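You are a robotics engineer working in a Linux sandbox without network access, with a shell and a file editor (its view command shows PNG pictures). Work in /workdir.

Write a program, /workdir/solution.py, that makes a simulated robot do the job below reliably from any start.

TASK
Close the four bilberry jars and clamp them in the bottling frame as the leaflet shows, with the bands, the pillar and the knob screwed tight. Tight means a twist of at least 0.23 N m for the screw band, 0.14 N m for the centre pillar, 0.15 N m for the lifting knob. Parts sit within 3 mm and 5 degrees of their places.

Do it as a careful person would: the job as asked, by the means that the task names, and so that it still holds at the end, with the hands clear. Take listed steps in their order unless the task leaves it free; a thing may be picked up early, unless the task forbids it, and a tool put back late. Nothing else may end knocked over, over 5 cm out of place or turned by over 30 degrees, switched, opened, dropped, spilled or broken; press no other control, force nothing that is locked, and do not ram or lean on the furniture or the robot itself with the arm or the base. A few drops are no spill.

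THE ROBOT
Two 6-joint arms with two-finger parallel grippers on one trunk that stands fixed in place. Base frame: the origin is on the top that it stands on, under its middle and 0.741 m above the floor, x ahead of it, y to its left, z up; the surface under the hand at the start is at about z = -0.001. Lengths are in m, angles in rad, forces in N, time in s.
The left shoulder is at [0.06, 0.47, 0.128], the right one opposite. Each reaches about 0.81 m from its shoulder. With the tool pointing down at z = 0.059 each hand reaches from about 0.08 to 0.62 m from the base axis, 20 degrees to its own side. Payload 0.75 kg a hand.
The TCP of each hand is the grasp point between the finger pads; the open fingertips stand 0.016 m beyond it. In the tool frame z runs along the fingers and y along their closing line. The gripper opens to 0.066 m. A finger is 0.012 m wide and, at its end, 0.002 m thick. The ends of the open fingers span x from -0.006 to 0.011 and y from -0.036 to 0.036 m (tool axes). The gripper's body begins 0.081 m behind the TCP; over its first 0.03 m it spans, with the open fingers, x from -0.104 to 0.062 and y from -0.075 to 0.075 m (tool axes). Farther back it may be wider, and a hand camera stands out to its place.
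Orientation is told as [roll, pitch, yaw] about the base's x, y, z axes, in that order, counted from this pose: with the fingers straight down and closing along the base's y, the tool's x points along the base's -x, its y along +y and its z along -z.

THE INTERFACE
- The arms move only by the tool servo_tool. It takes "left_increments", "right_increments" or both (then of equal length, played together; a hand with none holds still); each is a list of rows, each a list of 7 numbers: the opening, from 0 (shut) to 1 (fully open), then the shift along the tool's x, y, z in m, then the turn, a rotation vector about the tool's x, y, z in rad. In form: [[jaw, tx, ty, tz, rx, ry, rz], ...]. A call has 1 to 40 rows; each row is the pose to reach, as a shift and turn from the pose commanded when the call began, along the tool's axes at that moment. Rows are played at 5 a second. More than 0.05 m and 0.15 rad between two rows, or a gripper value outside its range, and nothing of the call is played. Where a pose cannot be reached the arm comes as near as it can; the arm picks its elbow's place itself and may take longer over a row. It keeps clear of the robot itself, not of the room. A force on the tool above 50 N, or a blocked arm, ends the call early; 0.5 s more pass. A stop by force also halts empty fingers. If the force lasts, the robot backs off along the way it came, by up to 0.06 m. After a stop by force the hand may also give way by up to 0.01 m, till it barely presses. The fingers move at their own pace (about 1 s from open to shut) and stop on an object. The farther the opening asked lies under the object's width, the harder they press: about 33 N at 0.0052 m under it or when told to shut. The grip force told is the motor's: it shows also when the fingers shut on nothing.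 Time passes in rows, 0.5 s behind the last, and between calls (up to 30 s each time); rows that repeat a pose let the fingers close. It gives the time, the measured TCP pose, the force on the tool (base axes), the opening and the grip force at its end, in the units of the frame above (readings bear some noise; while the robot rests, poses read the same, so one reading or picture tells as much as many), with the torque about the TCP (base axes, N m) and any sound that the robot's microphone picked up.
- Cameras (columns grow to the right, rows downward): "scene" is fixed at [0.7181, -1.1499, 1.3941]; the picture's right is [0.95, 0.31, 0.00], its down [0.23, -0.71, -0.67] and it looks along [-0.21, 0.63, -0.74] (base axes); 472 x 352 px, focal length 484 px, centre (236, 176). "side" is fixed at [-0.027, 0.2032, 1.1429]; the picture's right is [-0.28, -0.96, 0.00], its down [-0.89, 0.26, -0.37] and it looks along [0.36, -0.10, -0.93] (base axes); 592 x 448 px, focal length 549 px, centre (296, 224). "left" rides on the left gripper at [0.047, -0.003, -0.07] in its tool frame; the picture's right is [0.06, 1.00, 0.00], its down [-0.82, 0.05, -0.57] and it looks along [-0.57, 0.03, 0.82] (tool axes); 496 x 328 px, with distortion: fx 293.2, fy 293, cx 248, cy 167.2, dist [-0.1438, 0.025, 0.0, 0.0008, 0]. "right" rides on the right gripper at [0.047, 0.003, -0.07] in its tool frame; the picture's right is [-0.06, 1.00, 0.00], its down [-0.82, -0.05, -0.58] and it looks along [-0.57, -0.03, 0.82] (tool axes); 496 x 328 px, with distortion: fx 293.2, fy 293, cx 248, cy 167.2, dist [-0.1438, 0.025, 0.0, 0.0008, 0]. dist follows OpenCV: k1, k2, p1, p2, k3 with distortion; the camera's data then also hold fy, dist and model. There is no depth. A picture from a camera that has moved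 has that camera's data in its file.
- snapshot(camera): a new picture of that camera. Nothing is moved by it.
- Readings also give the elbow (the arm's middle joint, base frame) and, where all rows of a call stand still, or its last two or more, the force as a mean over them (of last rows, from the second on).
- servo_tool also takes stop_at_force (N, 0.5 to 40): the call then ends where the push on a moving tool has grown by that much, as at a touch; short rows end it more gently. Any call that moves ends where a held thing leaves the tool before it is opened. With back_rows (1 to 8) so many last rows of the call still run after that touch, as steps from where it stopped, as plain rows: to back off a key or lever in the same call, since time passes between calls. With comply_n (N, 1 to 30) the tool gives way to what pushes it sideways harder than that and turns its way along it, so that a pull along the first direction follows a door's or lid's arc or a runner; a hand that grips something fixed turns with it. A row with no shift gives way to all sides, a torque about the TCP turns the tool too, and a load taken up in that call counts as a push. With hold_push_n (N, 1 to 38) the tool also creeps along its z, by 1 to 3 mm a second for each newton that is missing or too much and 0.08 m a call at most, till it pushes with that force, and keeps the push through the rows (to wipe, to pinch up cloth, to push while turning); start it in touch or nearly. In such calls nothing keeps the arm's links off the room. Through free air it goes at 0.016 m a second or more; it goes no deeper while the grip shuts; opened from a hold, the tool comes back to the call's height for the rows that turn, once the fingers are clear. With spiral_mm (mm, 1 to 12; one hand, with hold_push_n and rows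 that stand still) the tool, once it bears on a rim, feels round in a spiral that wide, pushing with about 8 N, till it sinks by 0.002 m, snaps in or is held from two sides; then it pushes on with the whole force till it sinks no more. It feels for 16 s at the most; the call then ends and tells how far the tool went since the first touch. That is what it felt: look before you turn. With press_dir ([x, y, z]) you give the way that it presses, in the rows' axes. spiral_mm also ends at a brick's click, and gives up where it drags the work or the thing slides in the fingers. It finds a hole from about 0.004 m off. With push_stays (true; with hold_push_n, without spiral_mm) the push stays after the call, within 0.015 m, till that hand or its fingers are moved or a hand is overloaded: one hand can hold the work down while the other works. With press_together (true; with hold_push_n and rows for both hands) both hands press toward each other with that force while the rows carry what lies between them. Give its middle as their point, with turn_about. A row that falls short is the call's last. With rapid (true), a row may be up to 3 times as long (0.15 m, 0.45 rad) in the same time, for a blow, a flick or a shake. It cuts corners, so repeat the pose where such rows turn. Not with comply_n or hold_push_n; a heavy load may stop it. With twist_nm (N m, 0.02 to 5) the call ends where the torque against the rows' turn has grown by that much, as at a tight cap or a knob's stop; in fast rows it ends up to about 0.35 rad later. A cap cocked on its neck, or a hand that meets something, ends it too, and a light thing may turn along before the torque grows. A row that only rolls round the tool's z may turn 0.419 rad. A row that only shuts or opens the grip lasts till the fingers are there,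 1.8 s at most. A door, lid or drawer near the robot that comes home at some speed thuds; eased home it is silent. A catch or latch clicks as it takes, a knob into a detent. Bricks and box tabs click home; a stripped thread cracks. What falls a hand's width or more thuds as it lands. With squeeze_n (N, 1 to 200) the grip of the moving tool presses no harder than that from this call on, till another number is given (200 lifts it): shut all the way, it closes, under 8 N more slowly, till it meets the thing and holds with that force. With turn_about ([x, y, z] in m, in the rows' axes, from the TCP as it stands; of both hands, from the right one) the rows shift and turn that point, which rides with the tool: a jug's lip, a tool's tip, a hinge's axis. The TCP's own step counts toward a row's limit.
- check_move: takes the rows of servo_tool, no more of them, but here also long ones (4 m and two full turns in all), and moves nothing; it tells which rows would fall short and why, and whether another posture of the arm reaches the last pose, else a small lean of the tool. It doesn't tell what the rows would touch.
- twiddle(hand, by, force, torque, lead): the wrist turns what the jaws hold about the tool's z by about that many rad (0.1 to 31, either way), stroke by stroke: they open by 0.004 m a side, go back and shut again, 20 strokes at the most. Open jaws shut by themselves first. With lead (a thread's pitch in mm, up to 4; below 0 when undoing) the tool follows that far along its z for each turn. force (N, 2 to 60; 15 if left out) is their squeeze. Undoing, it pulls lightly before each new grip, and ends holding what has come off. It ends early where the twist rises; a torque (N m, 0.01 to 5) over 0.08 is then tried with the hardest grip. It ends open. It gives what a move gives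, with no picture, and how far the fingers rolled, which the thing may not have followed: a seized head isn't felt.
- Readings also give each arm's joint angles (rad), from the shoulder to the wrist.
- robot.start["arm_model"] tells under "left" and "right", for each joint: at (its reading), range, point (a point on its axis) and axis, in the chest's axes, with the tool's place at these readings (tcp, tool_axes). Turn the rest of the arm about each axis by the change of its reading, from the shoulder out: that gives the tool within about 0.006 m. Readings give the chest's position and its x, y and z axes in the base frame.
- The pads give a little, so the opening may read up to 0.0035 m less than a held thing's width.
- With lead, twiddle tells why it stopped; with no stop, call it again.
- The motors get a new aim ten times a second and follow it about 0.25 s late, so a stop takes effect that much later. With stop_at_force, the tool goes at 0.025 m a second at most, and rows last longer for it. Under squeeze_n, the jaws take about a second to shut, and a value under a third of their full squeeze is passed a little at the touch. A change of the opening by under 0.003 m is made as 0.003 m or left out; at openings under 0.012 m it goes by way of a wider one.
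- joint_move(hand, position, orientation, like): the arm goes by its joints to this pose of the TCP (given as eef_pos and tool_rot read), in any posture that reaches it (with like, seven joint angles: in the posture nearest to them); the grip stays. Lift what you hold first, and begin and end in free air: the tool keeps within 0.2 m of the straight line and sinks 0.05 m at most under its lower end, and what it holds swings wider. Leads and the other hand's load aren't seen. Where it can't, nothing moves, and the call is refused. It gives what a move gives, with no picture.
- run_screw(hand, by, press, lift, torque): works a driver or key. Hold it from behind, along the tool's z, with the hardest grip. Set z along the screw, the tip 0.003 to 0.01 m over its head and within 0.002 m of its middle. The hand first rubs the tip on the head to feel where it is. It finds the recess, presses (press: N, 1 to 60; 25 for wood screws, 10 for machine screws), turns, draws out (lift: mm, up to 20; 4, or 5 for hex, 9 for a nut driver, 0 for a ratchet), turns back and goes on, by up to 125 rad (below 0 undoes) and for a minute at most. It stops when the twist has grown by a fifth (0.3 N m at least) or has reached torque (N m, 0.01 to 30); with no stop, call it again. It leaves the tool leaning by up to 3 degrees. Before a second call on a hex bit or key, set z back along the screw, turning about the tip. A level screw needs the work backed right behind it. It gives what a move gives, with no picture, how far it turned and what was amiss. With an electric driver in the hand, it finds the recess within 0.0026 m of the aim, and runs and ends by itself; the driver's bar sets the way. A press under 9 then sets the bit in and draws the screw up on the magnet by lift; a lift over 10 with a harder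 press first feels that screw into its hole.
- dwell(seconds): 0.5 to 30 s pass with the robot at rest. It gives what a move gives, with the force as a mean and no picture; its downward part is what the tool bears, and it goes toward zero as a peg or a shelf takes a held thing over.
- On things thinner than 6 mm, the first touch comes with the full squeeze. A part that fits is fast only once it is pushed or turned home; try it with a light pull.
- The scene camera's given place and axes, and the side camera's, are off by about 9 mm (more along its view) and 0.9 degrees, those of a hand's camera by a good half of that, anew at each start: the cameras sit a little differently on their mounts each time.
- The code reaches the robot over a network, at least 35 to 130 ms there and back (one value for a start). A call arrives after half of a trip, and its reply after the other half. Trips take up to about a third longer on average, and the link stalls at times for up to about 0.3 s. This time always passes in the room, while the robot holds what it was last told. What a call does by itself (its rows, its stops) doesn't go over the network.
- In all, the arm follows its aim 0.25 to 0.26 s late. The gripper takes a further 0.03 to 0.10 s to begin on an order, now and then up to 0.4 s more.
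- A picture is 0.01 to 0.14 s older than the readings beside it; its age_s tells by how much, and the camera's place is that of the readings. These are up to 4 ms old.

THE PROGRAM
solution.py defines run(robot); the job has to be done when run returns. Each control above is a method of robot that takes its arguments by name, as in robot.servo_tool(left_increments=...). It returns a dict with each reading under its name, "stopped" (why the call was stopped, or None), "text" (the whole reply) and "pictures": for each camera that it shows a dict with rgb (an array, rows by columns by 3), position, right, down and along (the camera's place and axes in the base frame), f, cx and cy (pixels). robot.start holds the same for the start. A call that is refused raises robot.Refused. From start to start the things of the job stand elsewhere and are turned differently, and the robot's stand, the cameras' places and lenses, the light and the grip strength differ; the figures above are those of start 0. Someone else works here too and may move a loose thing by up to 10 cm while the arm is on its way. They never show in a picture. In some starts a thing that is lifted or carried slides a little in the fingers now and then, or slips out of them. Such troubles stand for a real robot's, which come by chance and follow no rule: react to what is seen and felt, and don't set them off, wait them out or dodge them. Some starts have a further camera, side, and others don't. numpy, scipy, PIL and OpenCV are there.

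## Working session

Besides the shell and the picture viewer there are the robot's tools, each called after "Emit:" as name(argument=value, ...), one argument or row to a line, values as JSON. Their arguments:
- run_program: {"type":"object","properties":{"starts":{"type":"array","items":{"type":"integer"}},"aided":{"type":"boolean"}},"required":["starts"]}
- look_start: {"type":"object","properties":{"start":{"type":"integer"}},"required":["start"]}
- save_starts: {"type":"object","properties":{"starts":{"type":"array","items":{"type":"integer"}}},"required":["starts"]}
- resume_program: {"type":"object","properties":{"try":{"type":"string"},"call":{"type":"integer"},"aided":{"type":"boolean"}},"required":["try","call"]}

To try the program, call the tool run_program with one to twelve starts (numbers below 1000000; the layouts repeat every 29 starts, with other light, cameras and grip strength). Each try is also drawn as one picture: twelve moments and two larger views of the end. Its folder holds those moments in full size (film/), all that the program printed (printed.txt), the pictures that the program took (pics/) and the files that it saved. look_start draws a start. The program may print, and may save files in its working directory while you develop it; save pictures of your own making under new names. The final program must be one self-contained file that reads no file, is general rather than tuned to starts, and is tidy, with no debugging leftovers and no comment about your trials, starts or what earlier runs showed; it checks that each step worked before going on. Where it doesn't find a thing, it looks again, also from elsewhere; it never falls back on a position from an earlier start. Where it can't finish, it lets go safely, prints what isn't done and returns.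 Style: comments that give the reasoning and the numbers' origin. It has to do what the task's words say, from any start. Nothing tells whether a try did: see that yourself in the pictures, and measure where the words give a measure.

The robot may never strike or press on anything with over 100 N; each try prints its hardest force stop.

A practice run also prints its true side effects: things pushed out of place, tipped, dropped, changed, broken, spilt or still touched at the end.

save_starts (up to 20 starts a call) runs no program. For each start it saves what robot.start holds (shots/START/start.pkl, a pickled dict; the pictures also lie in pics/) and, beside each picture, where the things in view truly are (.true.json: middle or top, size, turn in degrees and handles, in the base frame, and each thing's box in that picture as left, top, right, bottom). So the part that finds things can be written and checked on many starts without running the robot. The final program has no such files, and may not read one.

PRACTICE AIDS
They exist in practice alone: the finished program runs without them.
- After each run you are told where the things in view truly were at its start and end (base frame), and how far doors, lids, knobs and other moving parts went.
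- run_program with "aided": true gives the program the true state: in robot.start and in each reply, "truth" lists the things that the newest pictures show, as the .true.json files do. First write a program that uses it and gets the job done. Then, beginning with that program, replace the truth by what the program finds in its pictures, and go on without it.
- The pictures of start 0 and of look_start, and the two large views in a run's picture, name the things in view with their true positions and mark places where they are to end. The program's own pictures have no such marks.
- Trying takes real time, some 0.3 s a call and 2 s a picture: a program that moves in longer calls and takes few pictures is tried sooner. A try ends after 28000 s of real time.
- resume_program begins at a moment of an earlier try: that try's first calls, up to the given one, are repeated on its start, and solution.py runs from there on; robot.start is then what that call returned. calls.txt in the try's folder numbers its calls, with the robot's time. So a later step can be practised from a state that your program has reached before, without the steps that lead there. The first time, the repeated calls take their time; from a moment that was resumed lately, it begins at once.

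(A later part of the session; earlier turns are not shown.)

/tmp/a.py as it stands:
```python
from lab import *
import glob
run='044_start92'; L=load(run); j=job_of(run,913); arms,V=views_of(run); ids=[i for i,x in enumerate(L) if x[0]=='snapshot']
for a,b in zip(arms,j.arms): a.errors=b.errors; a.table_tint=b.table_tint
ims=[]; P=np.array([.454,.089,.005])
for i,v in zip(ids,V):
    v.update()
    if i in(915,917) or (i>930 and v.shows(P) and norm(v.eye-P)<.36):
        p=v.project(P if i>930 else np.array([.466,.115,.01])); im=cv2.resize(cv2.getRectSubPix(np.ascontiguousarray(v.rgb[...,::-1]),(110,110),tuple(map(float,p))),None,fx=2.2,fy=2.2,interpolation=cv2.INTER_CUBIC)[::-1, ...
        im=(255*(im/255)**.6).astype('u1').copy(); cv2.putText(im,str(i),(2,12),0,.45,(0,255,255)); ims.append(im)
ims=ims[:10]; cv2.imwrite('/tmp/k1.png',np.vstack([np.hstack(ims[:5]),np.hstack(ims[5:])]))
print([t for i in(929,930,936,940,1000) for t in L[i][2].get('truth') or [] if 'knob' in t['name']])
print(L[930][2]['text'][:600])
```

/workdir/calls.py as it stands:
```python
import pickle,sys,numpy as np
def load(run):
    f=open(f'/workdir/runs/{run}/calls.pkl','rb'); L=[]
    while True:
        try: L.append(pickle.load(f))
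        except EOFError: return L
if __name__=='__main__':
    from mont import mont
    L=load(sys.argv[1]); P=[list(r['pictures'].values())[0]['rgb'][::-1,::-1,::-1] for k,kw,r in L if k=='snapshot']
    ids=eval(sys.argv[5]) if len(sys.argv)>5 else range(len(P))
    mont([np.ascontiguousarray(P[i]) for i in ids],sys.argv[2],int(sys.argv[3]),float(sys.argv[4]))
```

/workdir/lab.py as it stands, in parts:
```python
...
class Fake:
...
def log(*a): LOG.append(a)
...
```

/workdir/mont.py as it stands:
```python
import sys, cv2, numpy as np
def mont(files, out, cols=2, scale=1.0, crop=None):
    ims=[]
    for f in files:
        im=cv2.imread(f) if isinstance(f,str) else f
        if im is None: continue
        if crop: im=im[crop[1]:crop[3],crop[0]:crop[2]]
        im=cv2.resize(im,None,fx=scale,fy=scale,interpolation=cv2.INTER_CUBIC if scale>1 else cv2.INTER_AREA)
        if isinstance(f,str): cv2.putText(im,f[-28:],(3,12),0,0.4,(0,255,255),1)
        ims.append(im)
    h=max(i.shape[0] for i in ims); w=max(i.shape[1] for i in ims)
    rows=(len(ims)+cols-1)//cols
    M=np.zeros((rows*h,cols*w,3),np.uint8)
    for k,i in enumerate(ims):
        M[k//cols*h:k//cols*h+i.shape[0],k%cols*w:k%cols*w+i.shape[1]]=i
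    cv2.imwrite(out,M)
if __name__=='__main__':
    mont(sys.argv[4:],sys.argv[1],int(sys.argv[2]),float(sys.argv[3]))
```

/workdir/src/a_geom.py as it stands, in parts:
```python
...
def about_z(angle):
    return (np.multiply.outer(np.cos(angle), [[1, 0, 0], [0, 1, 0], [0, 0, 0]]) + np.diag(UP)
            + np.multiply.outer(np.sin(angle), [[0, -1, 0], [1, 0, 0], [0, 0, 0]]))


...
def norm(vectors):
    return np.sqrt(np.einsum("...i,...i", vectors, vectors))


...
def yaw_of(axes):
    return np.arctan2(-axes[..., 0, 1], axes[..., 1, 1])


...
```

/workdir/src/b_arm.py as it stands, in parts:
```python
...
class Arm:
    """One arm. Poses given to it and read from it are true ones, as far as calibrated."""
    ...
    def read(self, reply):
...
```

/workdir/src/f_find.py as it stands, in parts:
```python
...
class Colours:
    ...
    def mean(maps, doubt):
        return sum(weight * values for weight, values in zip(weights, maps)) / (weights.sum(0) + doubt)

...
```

View /tmp/m.jpg

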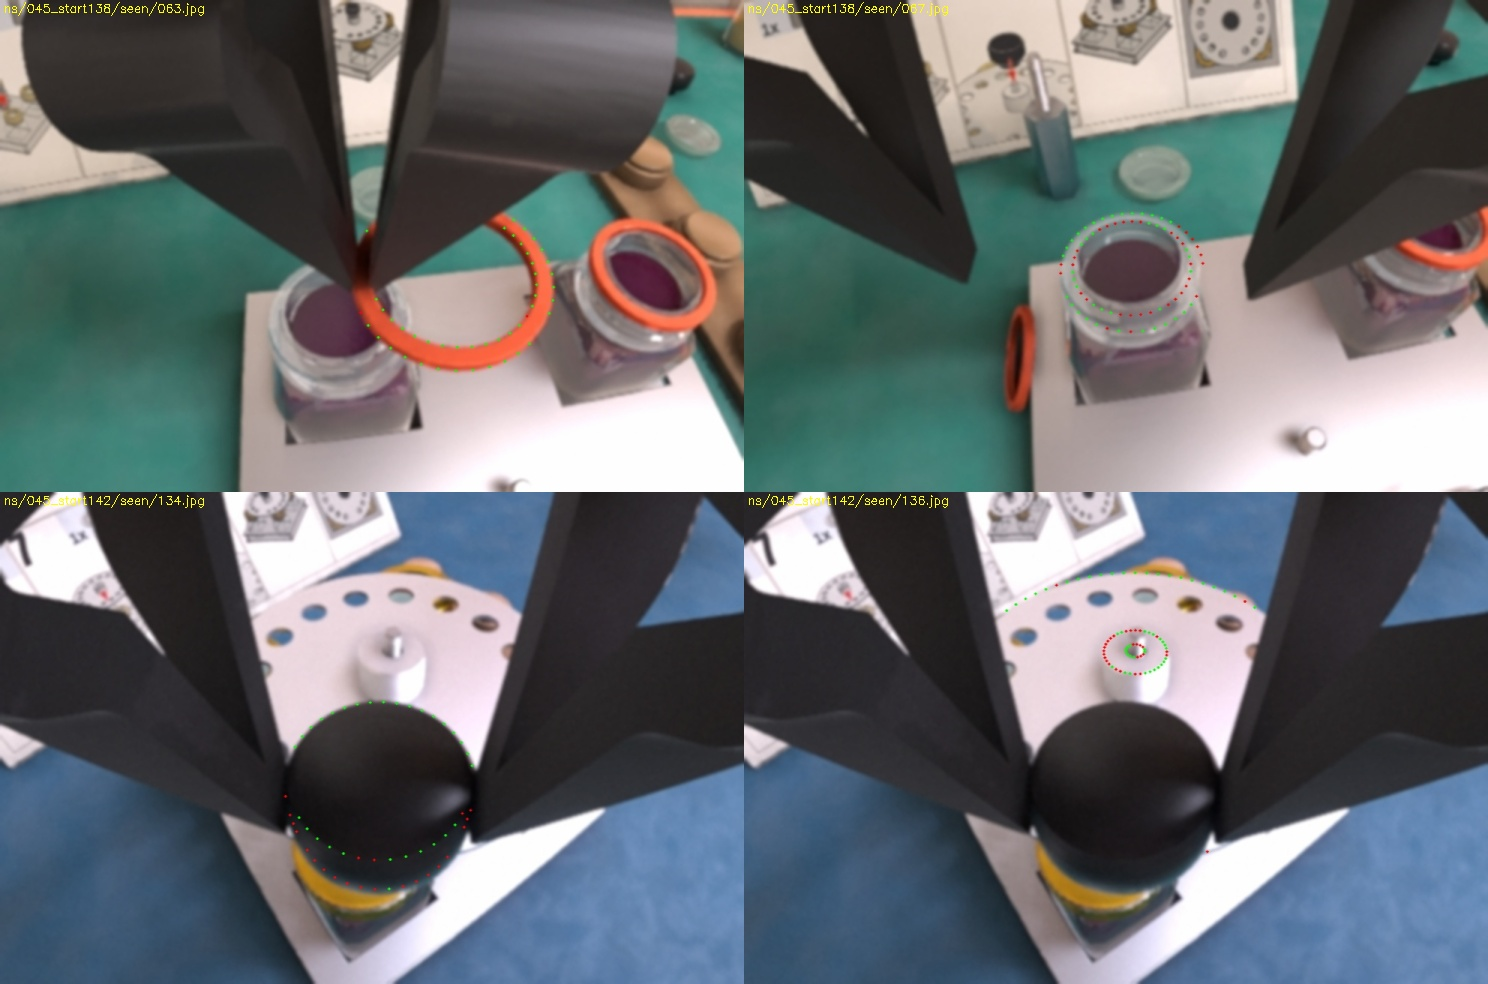

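```bash
cd /workdir && cat > /tmp/rings.py <<'E'
from lab import *
import re
R=[]
for d in sorted(glob.glob('runs/04[3-9]_*')+glob.glob('runs/05*')):
    run=d[5:]; f=f'/tmp/rg_{run}.pkl'
    if os.path.exists(f): R+=pickle.load(open(f,'rb')); continue
    if not os.path.exists(d+'/log.txt'): continue
    lines=open(d+'/log.txt').read().split('\n'); L=load(run); out=[]; cur=None
    for k,l in enumerate(lines):
        if '=====' in l: cur=dict(arm='left' if ' left ' in l else 'right',lean=float(l.split('lean ')[1].split()[0])) if 'ring' in l else None
        if cur and ' pose ' in l: cur['pose']=np.array(re.findall(r'-?\d+\.?\d*(?:e[-+]\d+)?',l.split('pose')[1]),float)
        if cur and ' ex ' in l:
            i=int(l[:4]); a=Arm(Fake(L[0][2]),cur['arm']); P=[]
            for j in range(i-6,i+1):
                r=L[j][2]; a.read(r); T=r.get('truth') or []
                def near(n,p): return min([t for t in T if t['name']==n],key=lambda t:norm(np.array(t['centre'])-p),default=None)
                P.append(dict(p=a.read_pose[0],R=a.read_pose[1],w=a.width,F=a.force,q=a.angles,ring=near('sealing ring',a.read_pose[0]),jar=near('bilberry jar',a.read_pose[0])))
            out.append(dict(cur,run=run,i=i,ex=float(l.split('ex')[1]),P=P)); cur=None
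    pickle.dump(out,open(f,'wb')); R+=out
def rel(r,k):
    P=r['P']; A=about_z(yaw_of(P[3]['R'])); p=P[k]
    d=(np.array(p['ring']['centre'])-p['jar']['centre']-[0,0,.0395])@A*1e3; return np.r_[d,p['ring']['tilt']]
def hand(r,a,b):
    P=r['P']; return (P[b]['p']-P[a]['p'])@about_z(yaw_of(P[3]['R']))*1e3
E
cat /tmp/rings.py - > /tmp/a.py <<'E'
print(len(R))
for r in R:
    e=rel(r,6)
    if e[3]>=2 or abs(hand(r,3,4)[1])>1.0 or r['ex']<-1.6:
        print(r['run'],r['i'],r['arm'][0],'lean %.2f ex %.1f'%(r['lean'],r['ex']),'pose',r['pose'][:5],'w %.1f'%(r['P'][3]['w']*1e3),'ring',rel(r,3).round(1),rel(r,4).round(0),e.round(0),'hand',hand(r,3,4).round(1))
G=[r for r in R if rel(r,6)[3]<2]
for n,f in dict(pose=lambda r:r['pose'][:5],ex=lambda r:r['ex'],r1=lambda r:rel(r,1),r3=lambda r:rel(r,3),r4=lambda r:rel(r,4),r6=lambda r:rel(r,6),h=lambda r:hand(r,3,4),sw=lambda r:hand(r,1,2)).items():
    X=np.array([f(r) for r in G]); print(n,X.mean(0),X.std(0))
E
python3 - < /tmp/a.py
```

```text
148
043_start114 222 l lean 0.00 ex -2.2 pose [ -0.39  -0.74   0.88 -44.   -26.  ] w 4.3 ring [ 0.4 -1.4  2.5  3. ] [0. 0. 0. 0.] [-1.  0.  0.  0.] hand [0.1 4.1 0.4]
043_start114 275 l lean 0.00 ex -1.8 pose [  0.4   -1.16   1.37 -43.    -8.  ] w 3.5 ring [ 0.5 -2.2  2.5  2. ] [ 1. -0.  0.  0.] [ 1. -0.  0.  0.] hand [-0.2  1.1  0.4]
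043_start114 333 l lean 0.00 ex -2.0 pose [ -0.34  -0.99   1.11 -33.   -29.  ] w 4.3 ring [-0.7 -2.1  2.5  3. ] [1. 1. 0. 0.] [-1.  1.  0.  0.] hand [0.3 3.8 0.3]
043_start114 390 l lean 0.00 ex -2.2 pose [ -0.14   0.01   1.05 -46.   -24.  ] w 3.5 ring [ 0.4 -1.4  2.5  3. ] [0. 0. 0. 0.] [0. 0. 0. 0.] hand [-0.1  3.9  0.4]
043_start61 238 r lean 0.00 ex -1.1 pose [  0.21  -0.62   1.56  29.   -21.  ] w 3.2 ring [-0.4 -1.4  2.5  3. ] [1. 0. 1. 0.] [0. 0. 1. 0.] hand [0.3 4.4 0.4]
043_start61 292 r lean 0.05 ex -1.7 pose [  0.18  -1.52   1.21  47.   -14.  ] w 4.0 ring [-0.5 -2.2  2.5  2. ] [0. 0. 1. 0.] [0. 0. 1. 0.] hand [0.4 1.3 0.1]
043_start61 348 l lean 0.00 ex -2.1 pose [  0.13  -1.15   0.97 -35.   -38.  ] w 4.4 ring [ 0.7 -2.1  3.5  2. ] [0. 0. 1. 0.] [0. 0. 1. 0.] hand [-0.2  1.9  0.3]
043_start61 403 l lean 0.05 ex -1.7 pose [  0.48  -0.71   1.17 -29.   -45.  ] w 4.0 ring [-0.3 -1.4  2.5  4. ] [0. 0. 1. 0.] [0. 0. 1. 0.] hand [ 1.  -0.1  1.3]
043_start66 212 l lean 0.00 ex -2.4 pose [ -0.39  -0.74   0.53 -27.   -42.  ] w 4.3 ring [-0.  -1.4  2.5  3. ] [ 0.  0. -1.  0.] [ 0.  0. -1.  0.] hand [0.6 0.9 0.2]
043_start66 266 l lean 0.10 ex -2.5 pose [  0.63  -0.73   0.71 -26.   -49.  ] w 3.2 ring [ 1.  -1.7  3.5  0. ] [ 1. -2.  2.  5.] [ 1. -2.  2.  5.] hand [-0.3  1.3  0.2]
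043_start66 317 l lean 0.00 ex -2.3 pose [  0.41  -1.02   0.43 -38.   -37.  ] w 3.5 ring [ 0.7 -2.1  2.5  4. ] [ 1. -1. -1.  0.] [ 1. -1. -1.  0.] hand [0.4 1.6 0.3]
043_start66 370 l lean 0.10 ex -2.2 pose [  1.23  -0.4    0.94 -30.   -47.  ] w 4.3 ring [ 0.5 -0.9  2.5  4. ] [ 0.  0. -1.  0.] [ 0.  0. -1.  0.] hand [0.4 0.9 0. ]
043_start66 425 l lean 0.00 ex -2.3 pose [  0.25  -0.54   0.19 -26.   -48.  ] w 4.3 ring [-0.9 -0.5  1.5  3. ] [-1. -0. -1.  0.] [ 0.  0. -1.  0.] hand [0.2 3.5 0.5]
043_start69 223 r lean 0.00 ex -1.8 pose [ 0.03 -1.3   1.17 50.    0.  ] w 3.7 ring [0.  0.  2.5 5. ] [ 0.  0. -1.  0.] [ 0.  0. -1.  0.] hand [ 0.5 -0.1  0. ]
043_start69 280 r lean 0.20 ex -1.8 pose [ -0.22  -0.17   1.15  51.   -29.  ] w 3.3 ring [ 0.2 -2.2  2.5  3. ] [-1. -1. -1.  0.] [-1. -1. -1.  0.] hand [-0.   4.6  0.6]
043_start69 333 l lean 0.00 ex -2.4 pose [  0.27  -0.61   0.49 -45.   -23.  ] w 3.5 ring [-0.5 -0.9  2.5  4. ] [ 0.  0. -1.  0.] [ 0.  0. -1.  0.] hand [0. 0. 0.]
043_start69 409 l lean 0.00 ex -2.4 pose [  0.15  -0.87   0.36 -23.   -25.  ] w 4.2 ring [-0.7 -0.7  2.5  2. ] [ 0.  0. -1.  0.] [ 0.  0. -1.  0.] hand [0.1 3.7 0.1]
043_start72 276 r lean 0.20 ex -2.4 pose [-0.71 -1.38  0.35 58.   -5.  ] w 4.5 ring [ 0.5 -1.9  2.5  3. ] [ 0. -1. -0.  0.] [ 0. -1. -0.  0.] hand [0.4 0.9 0.2]
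043_start72 333 l lean 0.05 ex -2.1 pose [  0.08  -1.63   1.22 -32.   -42.  ] w 3.2 ring [-0.3 -1.4  2.5  4. ] [ 1. -1. -0.  0.] [ 1. -1. -0.  0.] hand [0.4 1.9 0.4]
043_start72 393 l lean 0.05 ex -2.4 pose [  0.36  -0.33   0.57 -43.   -40.  ] w 4.3 ring [ 0.8 -2.1  1.5  4. ] [ 0. -1. -0.  0.] [ 1. -1. -0.  0.] hand [0.1 4.4 0.5]
043_start73 242 l lean 0.00 ex -2.6 pose [ -0.35  -0.45   0.71 -36.   -38.  ] w 4.3 ring [-0.  -1.4  2.5  4. ] [ 0.  0. -0.  0.] [ 1. -1. -0.  0.] hand [0.8 4.  0.4]
043_start73 296 l lean 0.00 ex -2.6 pose [ -0.28  -0.8    0.58 -34.   -32.  ] w 4.3 ring [-0.  -1.4  2.5  3. ] [ 0.  0. -0.  0.] [ 0.  0. -0.  0.] hand [0.4 4.3 0.5]
043_start73 353 l lean 0.00 ex -2.2 pose [  0.26  -0.12   0.46 -22.   -38.  ] w 4.3 ring [ 0.5 -0.9  1.5  3. ] [ 0. -1. -0.  0.] [ 0.  0. -0.  0.] hand [1.  3.5 0.6]
043_start74 212 l lean 0.00 ex -2.3 pose [ -0.7   -1.12   1.04 -36.   -35.  ] w 3.8 ring [-0.7 -0.7  1.5  3. ] [-1. -1.  1.  0.] [-1. -1.  1.  0.] hand [0.2 3.7 0.3]
043_start74 266 l lean 0.00 ex -2.3 pose [  0.14  -0.9    0.88 -41.   -33.  ] w 3.7 ring [-0.1 -2.2  2.5  3. ] [0. 0. 1. 0.] [0. 0. 1. 0.] hand [0.3 4.3 0.2]
043_start74 320 l lean 0.05 ex -2.6 pose [  0.15  -1.06   0.68 -25.   -45.  ] w 3.8 ring [ 0.5 -0.9  2.5  3. ] [ 1. -1.  1.  0.] [ 1. -1.  1.  0.] hand [0.2 3.7 0.1]
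043_start74 375 l lean 0.00 ex -2.4 pose [ -0.19  -1.21   1.34 -27.   -43.  ] w 4.0 ring [ 0.1 -2.2  1.5  2. ] [ 1. -1.  1.  0.] [-0. -1.  1.  0.] hand [0.3 4.  0.5]
043_start81 238 r lean 0.00 ex -1.5 pose [ -0.38  -1.23   0.86  45.   -12.  ] w 3.8 ring [-0.4 -2.2  1.5  3. ] [ 0.  0. -1.  0.] [ 0.  0. -1.  0.] hand [0.5 1.7 0.1]
043_start81 292 r lean 0.05 ex -2.5 pose [-0.09 -1.54  0.52 56.    6.  ] w 3.5 ring [ 0.  -2.   1.5  2. ] [ 0. -1. -1.  0.] [ 0. -1. -1.  0.] hand [ 0.5  1.  -0.1]
043_start81 350 l lean 0.00 ex -2.2 pose [  0.05  -0.76   0.37 -36.   -38.  ] w 3.2 ring [ 0.7 -0.7  1.5  3. ] [ 2.  6.  0. 11.] [ 2.  6.  0. 11.] hand [ 0.2 -0.6  0. ]
043_start81 408 l lean 0.10 ex -2.1 pose [  0.21  -1.11   0.52  -9.   -51.  ] w 4.2 ring [1.  0.2 1.5 3. ] [ 1.  0. -1.  0.] [ 1.  0. -1.  0.] hand [-0.   0.1  0. ]
043_start82 260 l lean 0.00 ex -2.6 pose [  0.42  -0.69   0.19 -64.    -4.  ] w 3.9 ring [ 0.6 -1.3  1.5  4. ] [-0. -1. -1.  0.] [-0. -1. -1.  0.] hand [0.2 2.3 0.8]
043_start82 316 l lean 0.05 ex -2.5 pose [  0.58  -0.1    0.54 -56.   -19.  ] w 3.9 ring [ 0.6 -1.3  2.5  4. ] [ 0.  0. -1.  0.] [ 0.  0. -1.  0.] hand [0.7 3.4 0.5]
043_start82 371 l lean 0.05 ex -2.9 pose [ -0.55  -0.98  -0.89 -56.   -30.  ] w 4.2 ring [-1.1 -1.7  1.5  4. ] [-1. -1. -1.  0.] [-1. -1. -1.  0.] hand [0.1 3.2 0.6]
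043_start82 429 l lean 0.05 ex -2.3 pose [  1.04  -0.48   0.35 -45.   -27.  ] w 4.2 ring [ 1.7 -1.1  2.5  3. ] [ 1.  1. -1.  0.] [ 1.  1. -1.  0.] hand [0.2 2.6 0.6]
043_start83 236 r lean 0.05 ex -1.9 pose [-0.2  -0.65  0.45 58.   10.  ] w 4.3 ring [ 0.2 -2.   2.5  4. ] [0. 0. 1. 0.] [0. 0. 1. 0.] hand [0.7 1.8 0.4]
043_start83 290 r lean 0.20 ex -1.9 pose [ -0.39   0.17   0.32  59.   -18.  ] w 4.3 ring [-0.9 -0.3  2.5  4. ] [0. 0. 1. 0.] [0. 0. 1. 0.] hand [0. 0. 0.]
043_start83 343 l lean 0.00 ex -1.8 pose [ -0.08  -0.65   1.2  -52.   -24.  ] w 3.0 ring [ 0.3 -1.4  2.5  4. ] [ 1. -1.  1.  0.] [ 1. -1.  1.  0.] hand [-0.3  2.4  0.1]
043_start83 401 l lean 0.00 ex -2.2 pose [  0.13  -0.1    0.99 -30.   -53.  ] w 3.2 ring [-0.4 -1.4  1.5  4. ] [0. 0. 1. 0.] [0. 0. 1. 0.] hand [0.9 2.2 0.4]
043_start84 227 r lean 0.05 ex -1.7 pose [-1.18 -0.74  0.71 54.   -5.  ] w 4.2 ring [ 1.2 -0.7  2.5  4. ] [ 0. -1.  1.  0.] [0. 0. 1. 0.] hand [1.7 4.1 0.2]
043_start84 278 r lean 0.20 ex -2.1 pose [  0.73  -1.27   0.3   45.   -31.  ] w 4.2 ring [ 0.5 -0.9  2.5  3. ] [0. 0. 1. 0.] [0. 0. 1. 0.] hand [0.1 5.2 0.5]
043_start84 334 l lean 0.00 ex -2.3 pose [  0.29  -0.98   0.52 -38.   -36.  ] w 4.2 ring [ 0.1 -1.4  2.5  4. ] [ 0. -1.  1.  0.] [ 0. -1.  1.  0.] hand [0.6 2.7 0.3]
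043_start84 387 l lean 0.10 ex -2.2 pose [ -0.67  -0.97   1.34 -20.   -47.  ] w 3.5 ring [ 0.3 -0.9  2.5  4. ] [0. 0. 1. 0.] [0. 0. 1. 0.] hand [0.1 3.6 0.3]
043_start86 220 l lean 0.00 ex -2.7 pose [  1.29  -0.46   0.92 -29.   -24.  ] w 4.1 ring [0.  0.  2.5 3. ] [ 1.  1. -1.  0.] [-1. -1. -1.  0.] hand [-0.1  2.1  0.5]
043_start86 277 l lean 0.00 ex -2.3 pose [  0.71  -0.86   1.18 -27.   -46.  ] w 4.1 ring [0.  0.  1.5 3. ] [ 0. -1. -1.  0.] [ 0.  0. -1.  0.] hand [1.2 3.5 0.4]
043_start86 352 l lean 0.05 ex -2.0 pose [  0.44   0.56   1.51 -19.   -27.  ] w 3.8 ring [ 0.7 -0.7  2.5  1. ] [ 1. -1. -1.  0.] [ 1. -1. -1.  0.] hand [0.  2.8 0.4]
043_start86 410 l lean 0.05 ex -1.7 pose [  0.7   -0.82   1.94  -1.   -26.  ] w 4.1 ring [ 1.8 -1.3  2.5  2. ] [ 0. -1. -1.  0.] [ 0. -1. -1.  0.] hand [0.  3.5 0.3]
044_start100 219 r lean 0.00 ex -2.0 pose [-0.04 -0.63  0.73 56.   -5.  ] w 4.1 ring [ 0.4 -1.9  2.5  5. ] [0. 0. 1. 0.] [0. 0. 1. 0.] hand [0.4 4.5 0.4]
044_start100 272 r lean 0.00 ex -2.2 pose [  0.33  -1.23   0.88  57.   -12.  ] w 4.1 ring [-0.7 -1.2  2.5  3. ] [ 0. -1.  1.  0.] [ 0. -1.  1.  0.] hand [0.1 0.4 0.1]
044_start100 326 l lean 0.10 ex -2.2 pose [  0.62  -0.55   0.46 -36.   -39.  ] w 4.2 ring [-0.  -1.4  2.5  3. ] [-1. -1.  1.  0.] [0. 0. 1. 0.] hand [0.  4.  0.6]
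044_start100 380 l lean 0.10 ex -1.9 pose [  0.5   -0.88   1.39 -27.   -41.  ] w 3.6 ring [ 1.4 -0.4  3.5  2. ] [0. 0. 1. 0.] [0. 0. 1. 0.] hand [-0.7 -1.  -0.4]
044_start104 223 l lean 0.05 ex -2.2 pose [  0.05  -0.34   0.76 -44.   -42.  ] w 3.1 ring [ 0.7 -2.1  1.5  3. ] [ 0.  0. -0.  0.] [ 0.  0. -0.  0.] hand [0.6 1.7 0.5]
044_start104 279 l lean 0.10 ex -2.1 pose [ -0.22  -0.69   0.88  -8.   -52.  ] w 2.8 ring [ 1.2 -0.7  1.5  2. ] [ 0.  0. -0.  0.] [ 0.  0. -0.  0.] hand [-0.1  0.6  0.9]
044_start104 338 l lean 0.00 ex -2.4 pose [  0.75  -0.3    0.68 -46.   -25.  ] w 3.1 ring [ 0.9 -0.5  1.5  4. ] [ 0.  0. -0.  0.] [ 0.  0. -0.  0.] hand [-0.3  2.   0.6]
044_start104 396 l lean 0.00 ex -2.5 pose [  0.31  -0.64   0.49 -32.   -43.  ] w 3.1 ring [ 0.5 -0.9  1.5  3. ] [ 0.  0. -0.  0.] [ 0.  0. -0.  0.] hand [ 0.4  3.8 -0.1]
044_start105 232 r lean 0.10 ex -1.9 pose [ 0.49 -0.63  0.58 55.   -5.  ] w 4.4 ring [-0.1 -2.   2.5  4. ] [0. 0. 1. 0.] [0. 0. 1. 0.] hand [0.3 4.3 0.2]
044_start105 284 r lean 0.10 ex -2.5 pose [ 0.3  -0.45  0.54 57.    6.  ] w 3.4 ring [-1.  -1.   2.5  4. ] [0. 1. 1. 0.] [0. 1. 1. 0.] hand [2.1 1.7 0.6]
044_start105 341 l lean 0.00 ex -2.8 pose [  0.45  -1.13   0.61 -55.   -21.  ] w 3.4 ring [-0.3 -2.2  2.5  3. ] [0. 0. 1. 0.] [0. 0. 1. 0.] hand [0.1 4.  0.6]
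044_start105 395 l lean 0.00 ex -2.2 pose [ -0.07  -0.87   0.8  -36.   -38.  ] w 3.1 ring [-0.9 -2.1  2.5  3. ] [-1. -1.  1.  0.] [0. 0. 1. 0.] hand [0.5 3.9 0.4]
044_start87 285 r lean 0.20 ex -2.1 pose [  0.66   0.61   0.82  56.   -26.  ] w 3.8 ring [ 0.2 -1.   3.5  2. ] [1. 1. 0. 0.] [0. 0. 0. 0.] hand [1.4 3.4 0.1]
044_start87 340 l lean 0.00 ex -2.2 pose [ -0.    -0.09   0.01 -51.   -23.  ] w 3.8 ring [-0.1 -2.2  2.5  4. ] [ 1. -0.  0.  0.] [ 1. -0.  0.  0.] hand [-0.3  3.8  0.6]
044_start87 395 l lean 0.00 ex -2.3 pose [ -0.05  -0.93  -0.05 -38.   -36.  ] w 4.1 ring [-0.7 -0.7  2.5  4. ] [0. 0. 0. 0.] [0. 0. 0. 0.] hand [-0.3  4.6  0.3]
044_start88 273 l lean 0.00 ex -2.3 pose [ -0.28  -0.43   0.65 -56.   -11.  ] w 3.5 ring [-0.5 -1.9  1.5  4. ] [-0. -1. -0.  0.] [-0. -1. -0.  0.] hand [0.2 4.  0.4]
044_start88 329 r lean 0.10 ex -2.4 pose [-0.87 -0.94  0.43 51.   15.  ] w 3.5 ring [0.  0.  1.5 4. ] [ 0.  0. -0.  0.] [ 0.  0. -0.  0.] hand [ 0.3  1.5 -0.3]
044_start88 383 l lean 0.20 ex -2.3 pose [  0.77   0.24   0.27 -38.   -33.  ] w 4.0 ring [0.  0.  1.5 3. ] [ 1.  1. -0.  0.] [ 1.  1. -0.  0.] hand [0.  1.  0.1]
044_start89 230 r lean 0.00 ex -1.7 pose [  0.03  -0.86   0.98  51.   -27.  ] w 3.4 ring [ -0.4  -1.4   2.5 176. ] [  0.   0.   1. 180.] [  0.   0.   1. 180.] hand [0.5 3.9 0.3]
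044_start89 283 r lean 0.10 ex -2.1 pose [  0.18  -0.81   0.6   56.   -14.  ] w 3.8 ring [-0.7 -1.2  2.5  4. ] [0. 0. 1. 0.] [0. 0. 1. 0.] hand [1.  3.2 0.1]
044_start89 338 l lean 0.00 ex -2.3 pose [  0.59  -0.35   0.84 -41.   -44.  ] w 4.1 ring [ 0.7 -0.7  2.5  4. ] [0. 0. 1. 0.] [0. 0. 1. 0.] hand [0.3 3.9 0.5]
044_start89 397 l lean 0.05 ex -2.2 pose [  0.11  -0.46   0.77  -3.   -54.  ] w 4.0 ring [ 1.2 -0.7  2.5  3. ] [ 0. -1.  1.  0.] [ 0. -1.  1.  0.] hand [0.3 1.4 0.3]
044_start91 276 r lean 0.05 ex -2.7 pose [-0.34 -1.28 -0.51 63.    4.  ] w 3.9 ring [0.  0.  1.5 5. ] [-1. -0. -0.  0.] [-1. -0. -0.  0.] hand [0.5 1.  0.1]
044_start91 331 l lean 0.05 ex -2.1 pose [ -0.32  -0.81   0.86 -47.   -30.  ] w 3.9 ring [ 0.3 -1.4  1.5  3. ] [ 0.  0. -0.  0.] [ 0.  0. -0.  0.] hand [0.4 2.5 0.2]
044_start91 392 l lean 0.05 ex -1.9 pose [ -0.    -1.39   1.17 -51.   -14.  ] w 3.5 ring [-0.6 -1.9  1.5  4. ] [-0. -1. -0.  0.] [-0. -1. -0.  0.] hand [0.6 3.9 0.3]
044_start92 210 l lean 0.00 ex -2.5 pose [  0.32  -0.83   0.05 -43.   -35.  ] w 3.6 ring [ 0.9 -2.1  1.5  4. ] [ 0. -1. -1.  0.] [ 0. -1. -1.  0.] hand [-0.3  3.5  0.3]
044_start92 283 l lean 0.20 ex -2.1 pose [ -0.62  -1.25   0.57 -45.   -25.  ] w 3.8 ring [ 0.5 -1.3  1.5  4. ] [-1.  0. -1.  0.] [-1.  0. -1.  0.] hand [-0.7  3.9  0.5]
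044_start92 341 l lean 0.00 ex -2.4 pose [ -0.37  -0.29   1.02 -49.   -32.  ] w 3.4 ring [ 0.9 -0.4  1.5  3. ] [ 0.  0. -1.  0.] [ 0.  0. -1.  0.] hand [0.2 3.9 0.5]
044_start92 394 l lean 0.00 ex -2.7 pose [ -0.13  -0.85   0.23 -36.   -39.  ] w 4.1 ring [ 0.1 -1.4  1.5  3. ] [ 0.  0. -1.  0.] [ 0.  0. -1.  0.] hand [-0.   4.   0.7]
044_start93 217 l lean 0.00 ex -1.6 pose [ -0.03  -0.85   1.48 -34.   -34.  ] w 3.2 ring [-0.7 -0.7  1.5  3. ] [ 0.  0. -1.  0.] [ 0.  0. -1.  0.] hand [0.4 1.3 0. ]
044_start93 279 l lean 0.10 ex -2.0 pose [ -0.3   -0.36   0.94 -22.   -50.  ] w 4.3 ring [ 0.5 -0.9  1.5  3. ] [ 0.  0. -1.  0.] [ 1. -0. -1.  0.] hand [1.5 3.5 0.3]
044_start93 334 l lean 0.00 ex -1.9 pose [ -0.61   0.25   0.83 -50.   -23.  ] w 3.2 ring [ 0.4 -1.4  1.5  3. ] [ 0.  0. -1.  0.] [ 0.  0. -1.  0.] hand [0.1 2.8 0.4]
044_start93 392 l lean 0.00 ex -2.4 pose [  0.35  -1.11   0.6  -23.   -44.  ] w 3.2 ring [ 1.  -1.7  2.5  2. ] [ 0.  0. -1.  0.] [ 0.  0. -1.  0.] hand [0.2 1.2 0.1]
044_start94 231 r lean 0.00 ex -1.4 pose [  0.21  -1.26   1.36  37.   -11.  ] w 3.6 ring [ 0.3 -1.   3.5  1. ] [0. 0. 0. 0.] [0. 0. 0. 0.] hand [0.2 3.7 0.1]
044_start94 287 r lean 0.05 ex -1.2 pose [-0.54  0.18  1.55 46.    2.  ] w 4.2 ring [ 0.  -1.   1.5  4. ] [ 0. -1.  0.  0.] [ 0. -1.  0.  0.] hand [0.3 3.4 0.1]
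044_start94 338 r lean 0.05 ex -1.1 pose [  0.53  -1.36   1.62  46.   -28.  ] w 3.0 ring [ 1.  -1.7  3.5  4. ] [0. 4. 1. 6.] [0. 4. 1. 6.] hand [-0.1 -0.8 -0.1]
044_start94 483 l lean 0.05 ex -1.5 pose [ -1.08  -0.29   1.21 -21.   -38.  ] w 3.0 ring [-0.4 -1.4  2.5  3. ] [0. 0. 0. 0.] [0. 0. 0. 0.] hand [-0.4 -1.1 -0.1]
044_start97 215 r lean 0.00 ex -2.0 pose [ 0.45 -0.6   0.67 53.   -1.  ] w 3.3 ring [ 0.9 -1.1  1.5  4. ] [ 1. -0. -1.  0.] [ 0.  0. -1.  0.] hand [1.6 4.3 0.3]
044_start97 285 r lean 0.10 ex -2.0 pose [ 0.28 -1.19  0.57 47.   -9.  ] w 4.3 ring [-0.2 -2.   1.5  4. ] [ 0.  0. -1.  0.] [ 0.  0. -1.  0.] hand [0.2 0.5 0. ]
044_start97 342 l lean 0.10 ex -2.4 pose [  0.73  -0.82   0.66 -45.   -13.  ] w 4.0 ring [ 0.7 -1.3  1.5  3. ] [ 1. -0. -1.  0.] [ 0.  0. -1.  0.] hand [-0.4  4.2  0.7]
044_start97 398 l lean 0.10 ex -2.5 pose [ -0.18  -0.57   0.23 -46.   -27.  ] w 3.0 ring [ 0.3 -1.4  1.5  3. ] [ 1.  0. -1.  0.] [ 1. -1. -1.  0.] hand [0.1 3.9 0.7]
044_start99 216 r lean 0.00 ex -2.1 pose [ -0.59  -1.7    0.47  51.   -11.  ] w 4.0 ring [-0.7 -1.2  2.5  4. ] [ 0.  0. -0.  0.] [ 0.  0. -0.  0.] hand [1.5 0.3 0.5]
044_start99 269 r lean 0.10 ex -2.5 pose [  0.93  -1.83   0.    53.   -14.  ] w 3.7 ring [0.  0.  2.5 3. ] [ 1.  0. -0.  0.] [ 1.  0. -0.  0.] hand [1.4 3.4 0.2]
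044_start99 321 l lean 0.00 ex -2.1 pose [ -0.1   -0.39   0.88 -39.   -38.  ] w 4.0 ring [ 1.5 -1.3  1.5  4. ] [ 1. -1. -0.  0.] [ 1. -1. -0.  0.] hand [0.3 1.7 0. ]
044_start99 377 l lean 0.05 ex -2.1 pose [ -0.22  -0.63   1.13 -24.   -46.  ] w 3.5 ring [-0.3 -1.4  2.5  3. ] [ 0.  0. -0.  0.] [ 0.  0. -0.  0.] hand [0.4 1.  0.2]
045_start116 222 r lean 0.05 ex -1.8 pose [ 0.12 -1.24  1.04 48.   -8.  ] w 4.0 ring [ 0.2 -1.   3.5  1. ] [0. 0. 0. 0.] [0. 0. 0. 0.] hand [0.5 3.5 0.4]
045_start116 277 l lean 0.00 ex -1.9 pose [  0.13  -0.49   1.18 -45.   -22.  ] w 3.5 ring [ 1.3 -1.8  2.5  4. ] [ 1. -0.  0.  0.] [ 1. -0.  0.  0.] hand [0.3 4.5 0.2]
045_start116 382 l lean 0.00 ex -2.6 pose [ -0.86  -0.56  -0.   -21.   -57.  ] w 3.5 ring [ 1.4 -0.3  2.5  5. ] [ 1. -0.  0.  0.] [ 1. -0.  0.  0.] hand [ 0.5 -0.2 -0.2]
045_start118 223 r lean 0.00 ex -1.5 pose [  0.13  -0.9    1.17  33.   -31.  ] w 3.8 ring [ 0.5 -0.9  2.5  4. ] [ 0. -1.  1.  0.] [0. 0. 1. 0.] hand [0.5 4.4 0.3]
045_start118 302 r lean 0.10 ex -1.9 pose [  0.26  -1.32   1.    54.   -15.  ] w 4.2 ring [ 0.2 -1.   2.5  4. ] [ 0. -1.  1.  0.] [ 0. -1.  1.  0.] hand [0.7 3.6 0.4]
045_start118 359 l lean 0.00 ex -2.4 pose [ -0.06  -0.53   0.79 -35.   -36.  ] w 3.8 ring [ 0.1 -1.4  2.5  3. ] [ 0.  0. -1.  1.] [0. 0. 1. 0.] hand [1.4 3.9 1.1]
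045_start118 417 l lean 0.05 ex -2.5 pose [ -0.23  -0.54   0.73 -10.   -58.  ] w 4.2 ring [ 0.6 -1.9  2.5  4. ] [ 0. -1.  1.  0.] [ 0. -1.  1.  0.] hand [0.  3.7 0.8]
045_start121 257 l lean 0.00 ex -2.5 pose [  0.42   0.15   0.86 -40.   -33.  ] w 3.6 ring [ 0.8 -0.6  1.5  4. ] [ 0.  0. -1.  0.] [ 1.  1. -1.  0.] hand [-0.4  4.5  0.5]
045_start121 315 l lean 0.00 ex -2.6 pose [ -0.65  -0.57   0.49 -44.   -30.  ] w 3.6 ring [-0.4 -0.9  1.5  3. ] [ 0.  0. -1.  0.] [ 0.  0. -1.  0.] hand [0.6 2.6 0.5]
045_start121 366 l lean 0.00 ex -1.8 pose [  0.04  -1.43   1.35 -36.   -28.  ] w 4.3 ring [ 0.9 -2.1  2.5  2. ] [ 0.  0. -1.  0.] [ 0.  0. -1.  0.] hand [0.1 4.3 0.6]
045_start121 425 l lean 0.00 ex -2.1 pose [ -0.06   0.05  -0.65 -37.   -45.  ] w 3.4 ring [ 0.8 -0.7  1.5  1. ] [ 0.  0. -1.  0.] [ 0.  0. -1.  0.] hand [-0.2  4.6  0.4]
045_start123 227 r lean 0.00 ex -1.9 pose [ -0.58  -1.05   0.57  59.   -12.  ] w 3.3 ring [ 0.3 -1.   2.5  4. ] [-1. -2.  2.  3.] [-3. -4.  1.  9.] hand [0.5 2.2 0.3]
045_start123 277 r lean 0.00 ex -2.0 pose [ -0.24  -1.07   0.29  56.   -10.  ] w 3.3 ring [-0.4 -2.2  2.5  5. ] [0. 0. 0. 0.] [ 0. -1.  0.  0.] hand [0.5 4.5 0.8]
045_start123 330 r lean 0.05 ex -1.9 pose [ 0.53 -0.01  0.55 66.   -2.  ] w 4.0 ring [0.  0.  2.5 5. ] [0. 0. 0. 0.] [0. 0. 0. 0.] hand [-0.2 -0.2  0. ]
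045_start123 434 l lean 0.00 ex -1.7 pose [  0.31  -1.46   0.96 -35.   -48.  ] w 3.3 ring [-0.4 -1.4  1.5  4. ] [0. 0. 0. 0.] [0. 0. 0. 0.] hand [0.5 1.6 0.3]
045_start125 232 r lean 0.00 ex -1.5 pose [ -0.1   -0.34   1.2   59.   -11.  ] w 4.2 ring [ 0.3 -1.   2.5  3. ] [ 0.  0. -1.  0.] [ 0.  0. -1.  0.] hand [0.1 4.4 0.2]
045_start125 284 r lean 0.05 ex -1.9 pose [ -0.63  -1.23   0.72  46.   -15.  ] w 4.2 ring [-0.7 -1.2  1.5  4. ] [ 0. -1. -1.  0.] [ 0. -1. -1.  0.] hand [ 0.3 -0.   0. ]
045_start125 337 l lean 0.00 ex -2.0 pose [  0.11  -1.62   0.8  -46.   -29.  ] w 3.8 ring [ 1.1 -1.9  1.5  3. ] [ 0.  0. -1.  0.] [ 0.  0. -1.  0.] hand [0.5 4.9 0.2]
045_start125 392 l lean 0.05 ex -1.2 pose [  0.38  -1.02   1.58 -40.   -32.  ] w 3.6 ring [ 2.  -2.2  2.5  3. ] [ 1. -1.  1.  5.] [ 1. -1.  1.  5.] hand [0.1 0.2 0. ]
045_start125 439 l lean 0.05 ex -2.1 pose [  0.31  -1.22   0.53 -45.   -37.  ] w 3.4 ring [0.  0.  1.5 4. ] [ 1. -1. -1.  0.] [ 1. -1. -1.  0.] hand [0.5 0.  0.1]
045_start128 229 r lean 0.00 ex -1.9 pose [  0.65  -1.46   0.71  49.   -16.  ] w 4.0 ring [ 0.3 -1.   2.5  2. ] [ 0.  0. -0.  0.] [ 0.  0. -0.  0.] hand [0.7 4.3 0.6]
045_start128 283 r lean 0.10 ex -2.0 pose [  0.71  -0.49   0.53  56.   -22.  ] w 4.3 ring [0.  0.  2.5 4. ] [-0.  1. -0.  0.] [-0.  1. -0.  0.] hand [0.6 0.4 0.1]
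045_start128 337 l lean 0.00 ex -2.1 pose [ -0.58  -0.84   1.5  -47.   -22.  ] w 3.2 ring [ 0.5 -1.3  2.5  3. ] [-0. -1.  1.  2.] [-0. -1.  1.  2.] hand [-0.2  4.4  0.8]
045_start128 398 l lean 0.05 ex -2.3 pose [  0.67  -1.05   1.41 -34.   -34.  ] w 3.2 ring [ 0.8 -2.1  2.5  4. ] [-1. -2.  2.  4.] [ 2. -4.  1. 10.] hand [0.  4.8 0.6]
045_start128 446 l lean 0.05 ex -2.1 pose [ -0.56   0.28   1.02 -42.   -35.  ] w 3.6 ring [ 0.1 -1.4  2.5  4. ] [ 0.  0. -0.  0.] [ 0.  0. -0.  0.] hand [0.2 4.5 0.5]
045_start135 284 r lean 0.20 ex -1.6 pose [ -0.37  -0.68   0.94  53.   -15.  ] w 4.1 ring [-1.  -0.3  2.5  4. ] [-0.  1.  1.  0.] [-0.  1.  1.  0.] hand [ 0.9  2.6 -0.1]
045_start135 340 l lean 0.00 ex -2.2 pose [  0.43  -1.12   0.24 -44.   -22.  ] w 3.7 ring [ 0.3 -1.4  2.5  3. ] [0. 0. 1. 0.] [0. 0. 1. 0.] hand [-0.   4.3  0.2]
045_start135 396 l lean 0.00 ex -2.3 pose [  0.52  -0.91   0.26 -38.   -38.  ] w 3.3 ring [-0.1 -1.4  2.5  4. ] [0. 0. 1. 0.] [0. 0. 1. 0.] hand [0.3 3.1 0.2]
045_start136 224 r lean 0.00 ex -1.8 pose [  0.9   -0.72   1.25  51.   -12.  ] w 4.2 ring [ 0.4 -2.   2.5  4. ] [0. 0. 1. 0.] [1. 0. 1. 0.] hand [0.7 3.4 0. ]
045_start136 277 r lean 0.05 ex -2.5 pose [  1.08  -1.23   0.46  51.   -19.  ] w 4.2 ring [ 1.4 -1.8  3.5  1. ] [1. 0. 1. 0.] [1. 0. 1. 0.] hand [ 0.2  2.3 -0.5]
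045_start136 329 l lean 0.00 ex -2.5 pose [ -0.27  -1.     0.58 -30.   -41.  ] w 3.6 ring [-0.  -1.4  2.5  2. ] [-1. -1.  1.  0.] [-1. -1.  1.  0.] hand [0.  0.8 0.4]
045_start136 419 l lean 0.05 ex -2.6 pose [  0.22  -0.84   0.54 -25.   -49.  ] w 3.3 ring [ 0.5 -0.9  2.5  4. ] [ 0. -1.  1.  0.] [ 0. -1.  1.  0.] hand [0.1 3.1 0.6]
045_start137 215 l lean 0.00 ex -2.1 pose [  0.51  -0.55   0.48 -37.   -34.  ] w 3.0 ring [ 0.7 -2.1  2.5  4. ] [0. 0. 1. 0.] [0. 0. 1. 0.] hand [-0.   1.3  0.3]
045_start137 267 l lean 0.00 ex -1.9 pose [ -0.19  -0.4    1.42 -31.   -30.  ] w 4.3 ring [ 1.4 -1.4  2.5  3. ] [ 1. -1.  1.  0.] [ 1. -1.  1.  0.] hand [0.3 2.2 0.3]
045_start137 321 l lean 0.00 ex -1.9 pose [  0.03  -1.46   0.98 -42.   -17.  ] w 4.3 ring [ 0.6 -2.8  3.5  1. ] [0. 0. 1. 0.] [0. 0. 1. 0.] hand [0.  2.  0.3]
045_start137 377 l lean 0.10 ex -1.6 pose [  0.59  -1.54   1.5  -46.   -21.  ] w 3.0 ring [ 1.7 -1.   3.5  1. ] [0. 0. 1. 0.] [0. 0. 1. 0.] hand [0.1 2.8 0.4]
045_start138 307 r lean 0.10 ex -2.1 pose [ 0.57 -0.68 -0.1  61.   -1.  ] w 3.0 ring [ 1.  -0.   1.5  4. ] [ 0.  0. -1.  0.] [ 0.  0. -1.  0.] hand [-0.5  0.5 -0.1]
045_start138 363 l lean 0.00 ex -2.4 pose [ -0.12  -0.22  -0.05 -39.   -40.  ] w 4.2 ring [ 0.6 -0.8  2.5  3. ] [ 0.  0. -1.  0.] [ 0.  0. -1.  0.] hand [0.2 3.7 0.4]
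045_start138 420 l lean 0.05 ex -1.7 pose [ -0.44  -1.21   0.67  -9.   -46.  ] w 3.0 ring [ 0.4 -2.   1.5  3. ] [ 1. 25. -9. 42.] [-113.  -13.   -1.    0.] hand [0.6 3.5 0.2]
045_start142 284 r lean 0.20 ex -1.6 pose [  1.03  -1.64   1.07  39.   -24.  ] w 4.3 ring [ 0.1 -2.2  2.5  2. ] [0. 0. 1. 0.] [0. 0. 1. 0.] hand [0.7 4.7 0.4]
045_start142 346 l lean 0.00 ex -2.0 pose [  0.42  -0.22   0.69 -32.   -29.  ] w 4.3 ring [ 0.8 -0.6  1.5  3. ] [1. 1. 1. 0.] [1. 1. 1. 0.] hand [0.2 3.9 0.3]
045_start142 403 l lean 0.10 ex -3.1 pose [  0.49  -0.89  -0.55 -10.   -61.  ] w 3.2 ring [ 1.  -2.8  2.5  2. ] [0. 0. 1. 0.] [0. 0. 1. 0.] hand [-0.3  1.7  0.4]
045_start143 228 l lean 0.00 ex -2.4 pose [ -0.1   -1.51   0.56 -34.   -35.  ] w 3.4 ring [ 0.  -1.4  1.5  3. ] [0. 0. 0. 0.] [0. 0. 0. 0.] hand [0.3 3.9 0.1]
045_start143 282 l lean 0.00 ex -2.4 pose [ -0.28  -0.68   1.26 -43.   -30.  ] w 4.1 ring [ 0.4 -1.4  1.5  2. ] [0. 0. 0. 0.] [0. 0. 0. 0.] hand [0.2 3.1 0.4]
045_start143 333 l lean 0.00 ex -2.2 pose [ -0.54  -0.46   1.54 -54.   -16.  ] w 4.1 ring [ 0.7 -1.2  2.5  3. ] [0. 0. 0. 0.] [0. 0. 0. 0.] hand [0.  1.  0.3]
045_start143 384 l lean 0.00 ex -2.9 pose [ -0.07  -0.53   0.18 -52.   -26.  ] w 4.1 ring [ 1.3 -1.8  3.5  2. ] [0. 0. 0. 0.] [0. 0. 0. 0.] hand [0.2 0.7 0.2]
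pose [  0.08  -0.76   0.77  -6.76 -25.98] [ 0.48  0.49  0.49 42.31 16.65]
ex -2.092142857142857 0.3955227746996657
r1 [ 0.19 -1.86  2.4   2.86] [0.65 0.56 0.54 0.86]
r3 [ 0.26 -1.22  2.24  3.24] [0.63 0.72 0.6  0.96]
r4 [ 0.14  0.   -0.06  0.31] [0.43 2.16 0.87 3.54]
r6 [-0.7  -0.26  0.    0.  ] [9.49 1.19 0.5  0.  ]
h [0.31 2.5  0.28] [0.46 1.63 0.29]
sw [0.13 0.66 0.02] [0.42 0.46 0.17]
```

```bash
cd /workdir; ls -la runs/042_start1 runs/042_start2 | head -20
```

```text
runs/042_start1:
total 1248
drwxr-xr-x   4 agent agent    4096 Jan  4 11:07 .
drwxr-xr-x 112 agent agent    4096 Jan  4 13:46 ..
-rw-r--r--   1 agent agent    3252 Jan  1  1970 calls.txt
drwxr-xr-x   2 agent agent    4096 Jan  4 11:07 film
-rw-r--r--   1 agent agent 1103489 Jan  1  1970 film.png
drwxr-xr-x   2 agent agent    4096 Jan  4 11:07 pics
-rw-r--r--   1 agent agent       0 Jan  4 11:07 printed.txt
-rw-r--r--   1 agent agent   52167 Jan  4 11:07 probe.pkl
-rw-r--r--   1 agent agent   97588 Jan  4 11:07 solution.py

runs/042_start2:
total 1272
drwxr-xr-x   4 agent agent    4096 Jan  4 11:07 .
drwxr-xr-x 112 agent agent    4096 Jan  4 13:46 ..
-rw-r--r--   1 agent agent    3314 Jan  1  1970 calls.txt
drwxr-xr-x   2 agent agent    4096 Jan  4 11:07 film
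-rw-r--r--   1 agent agent 1129236 Jan  1  1970 film.png
drwxr-xr-x   2 agent agent    4096 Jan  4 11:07 pics
```

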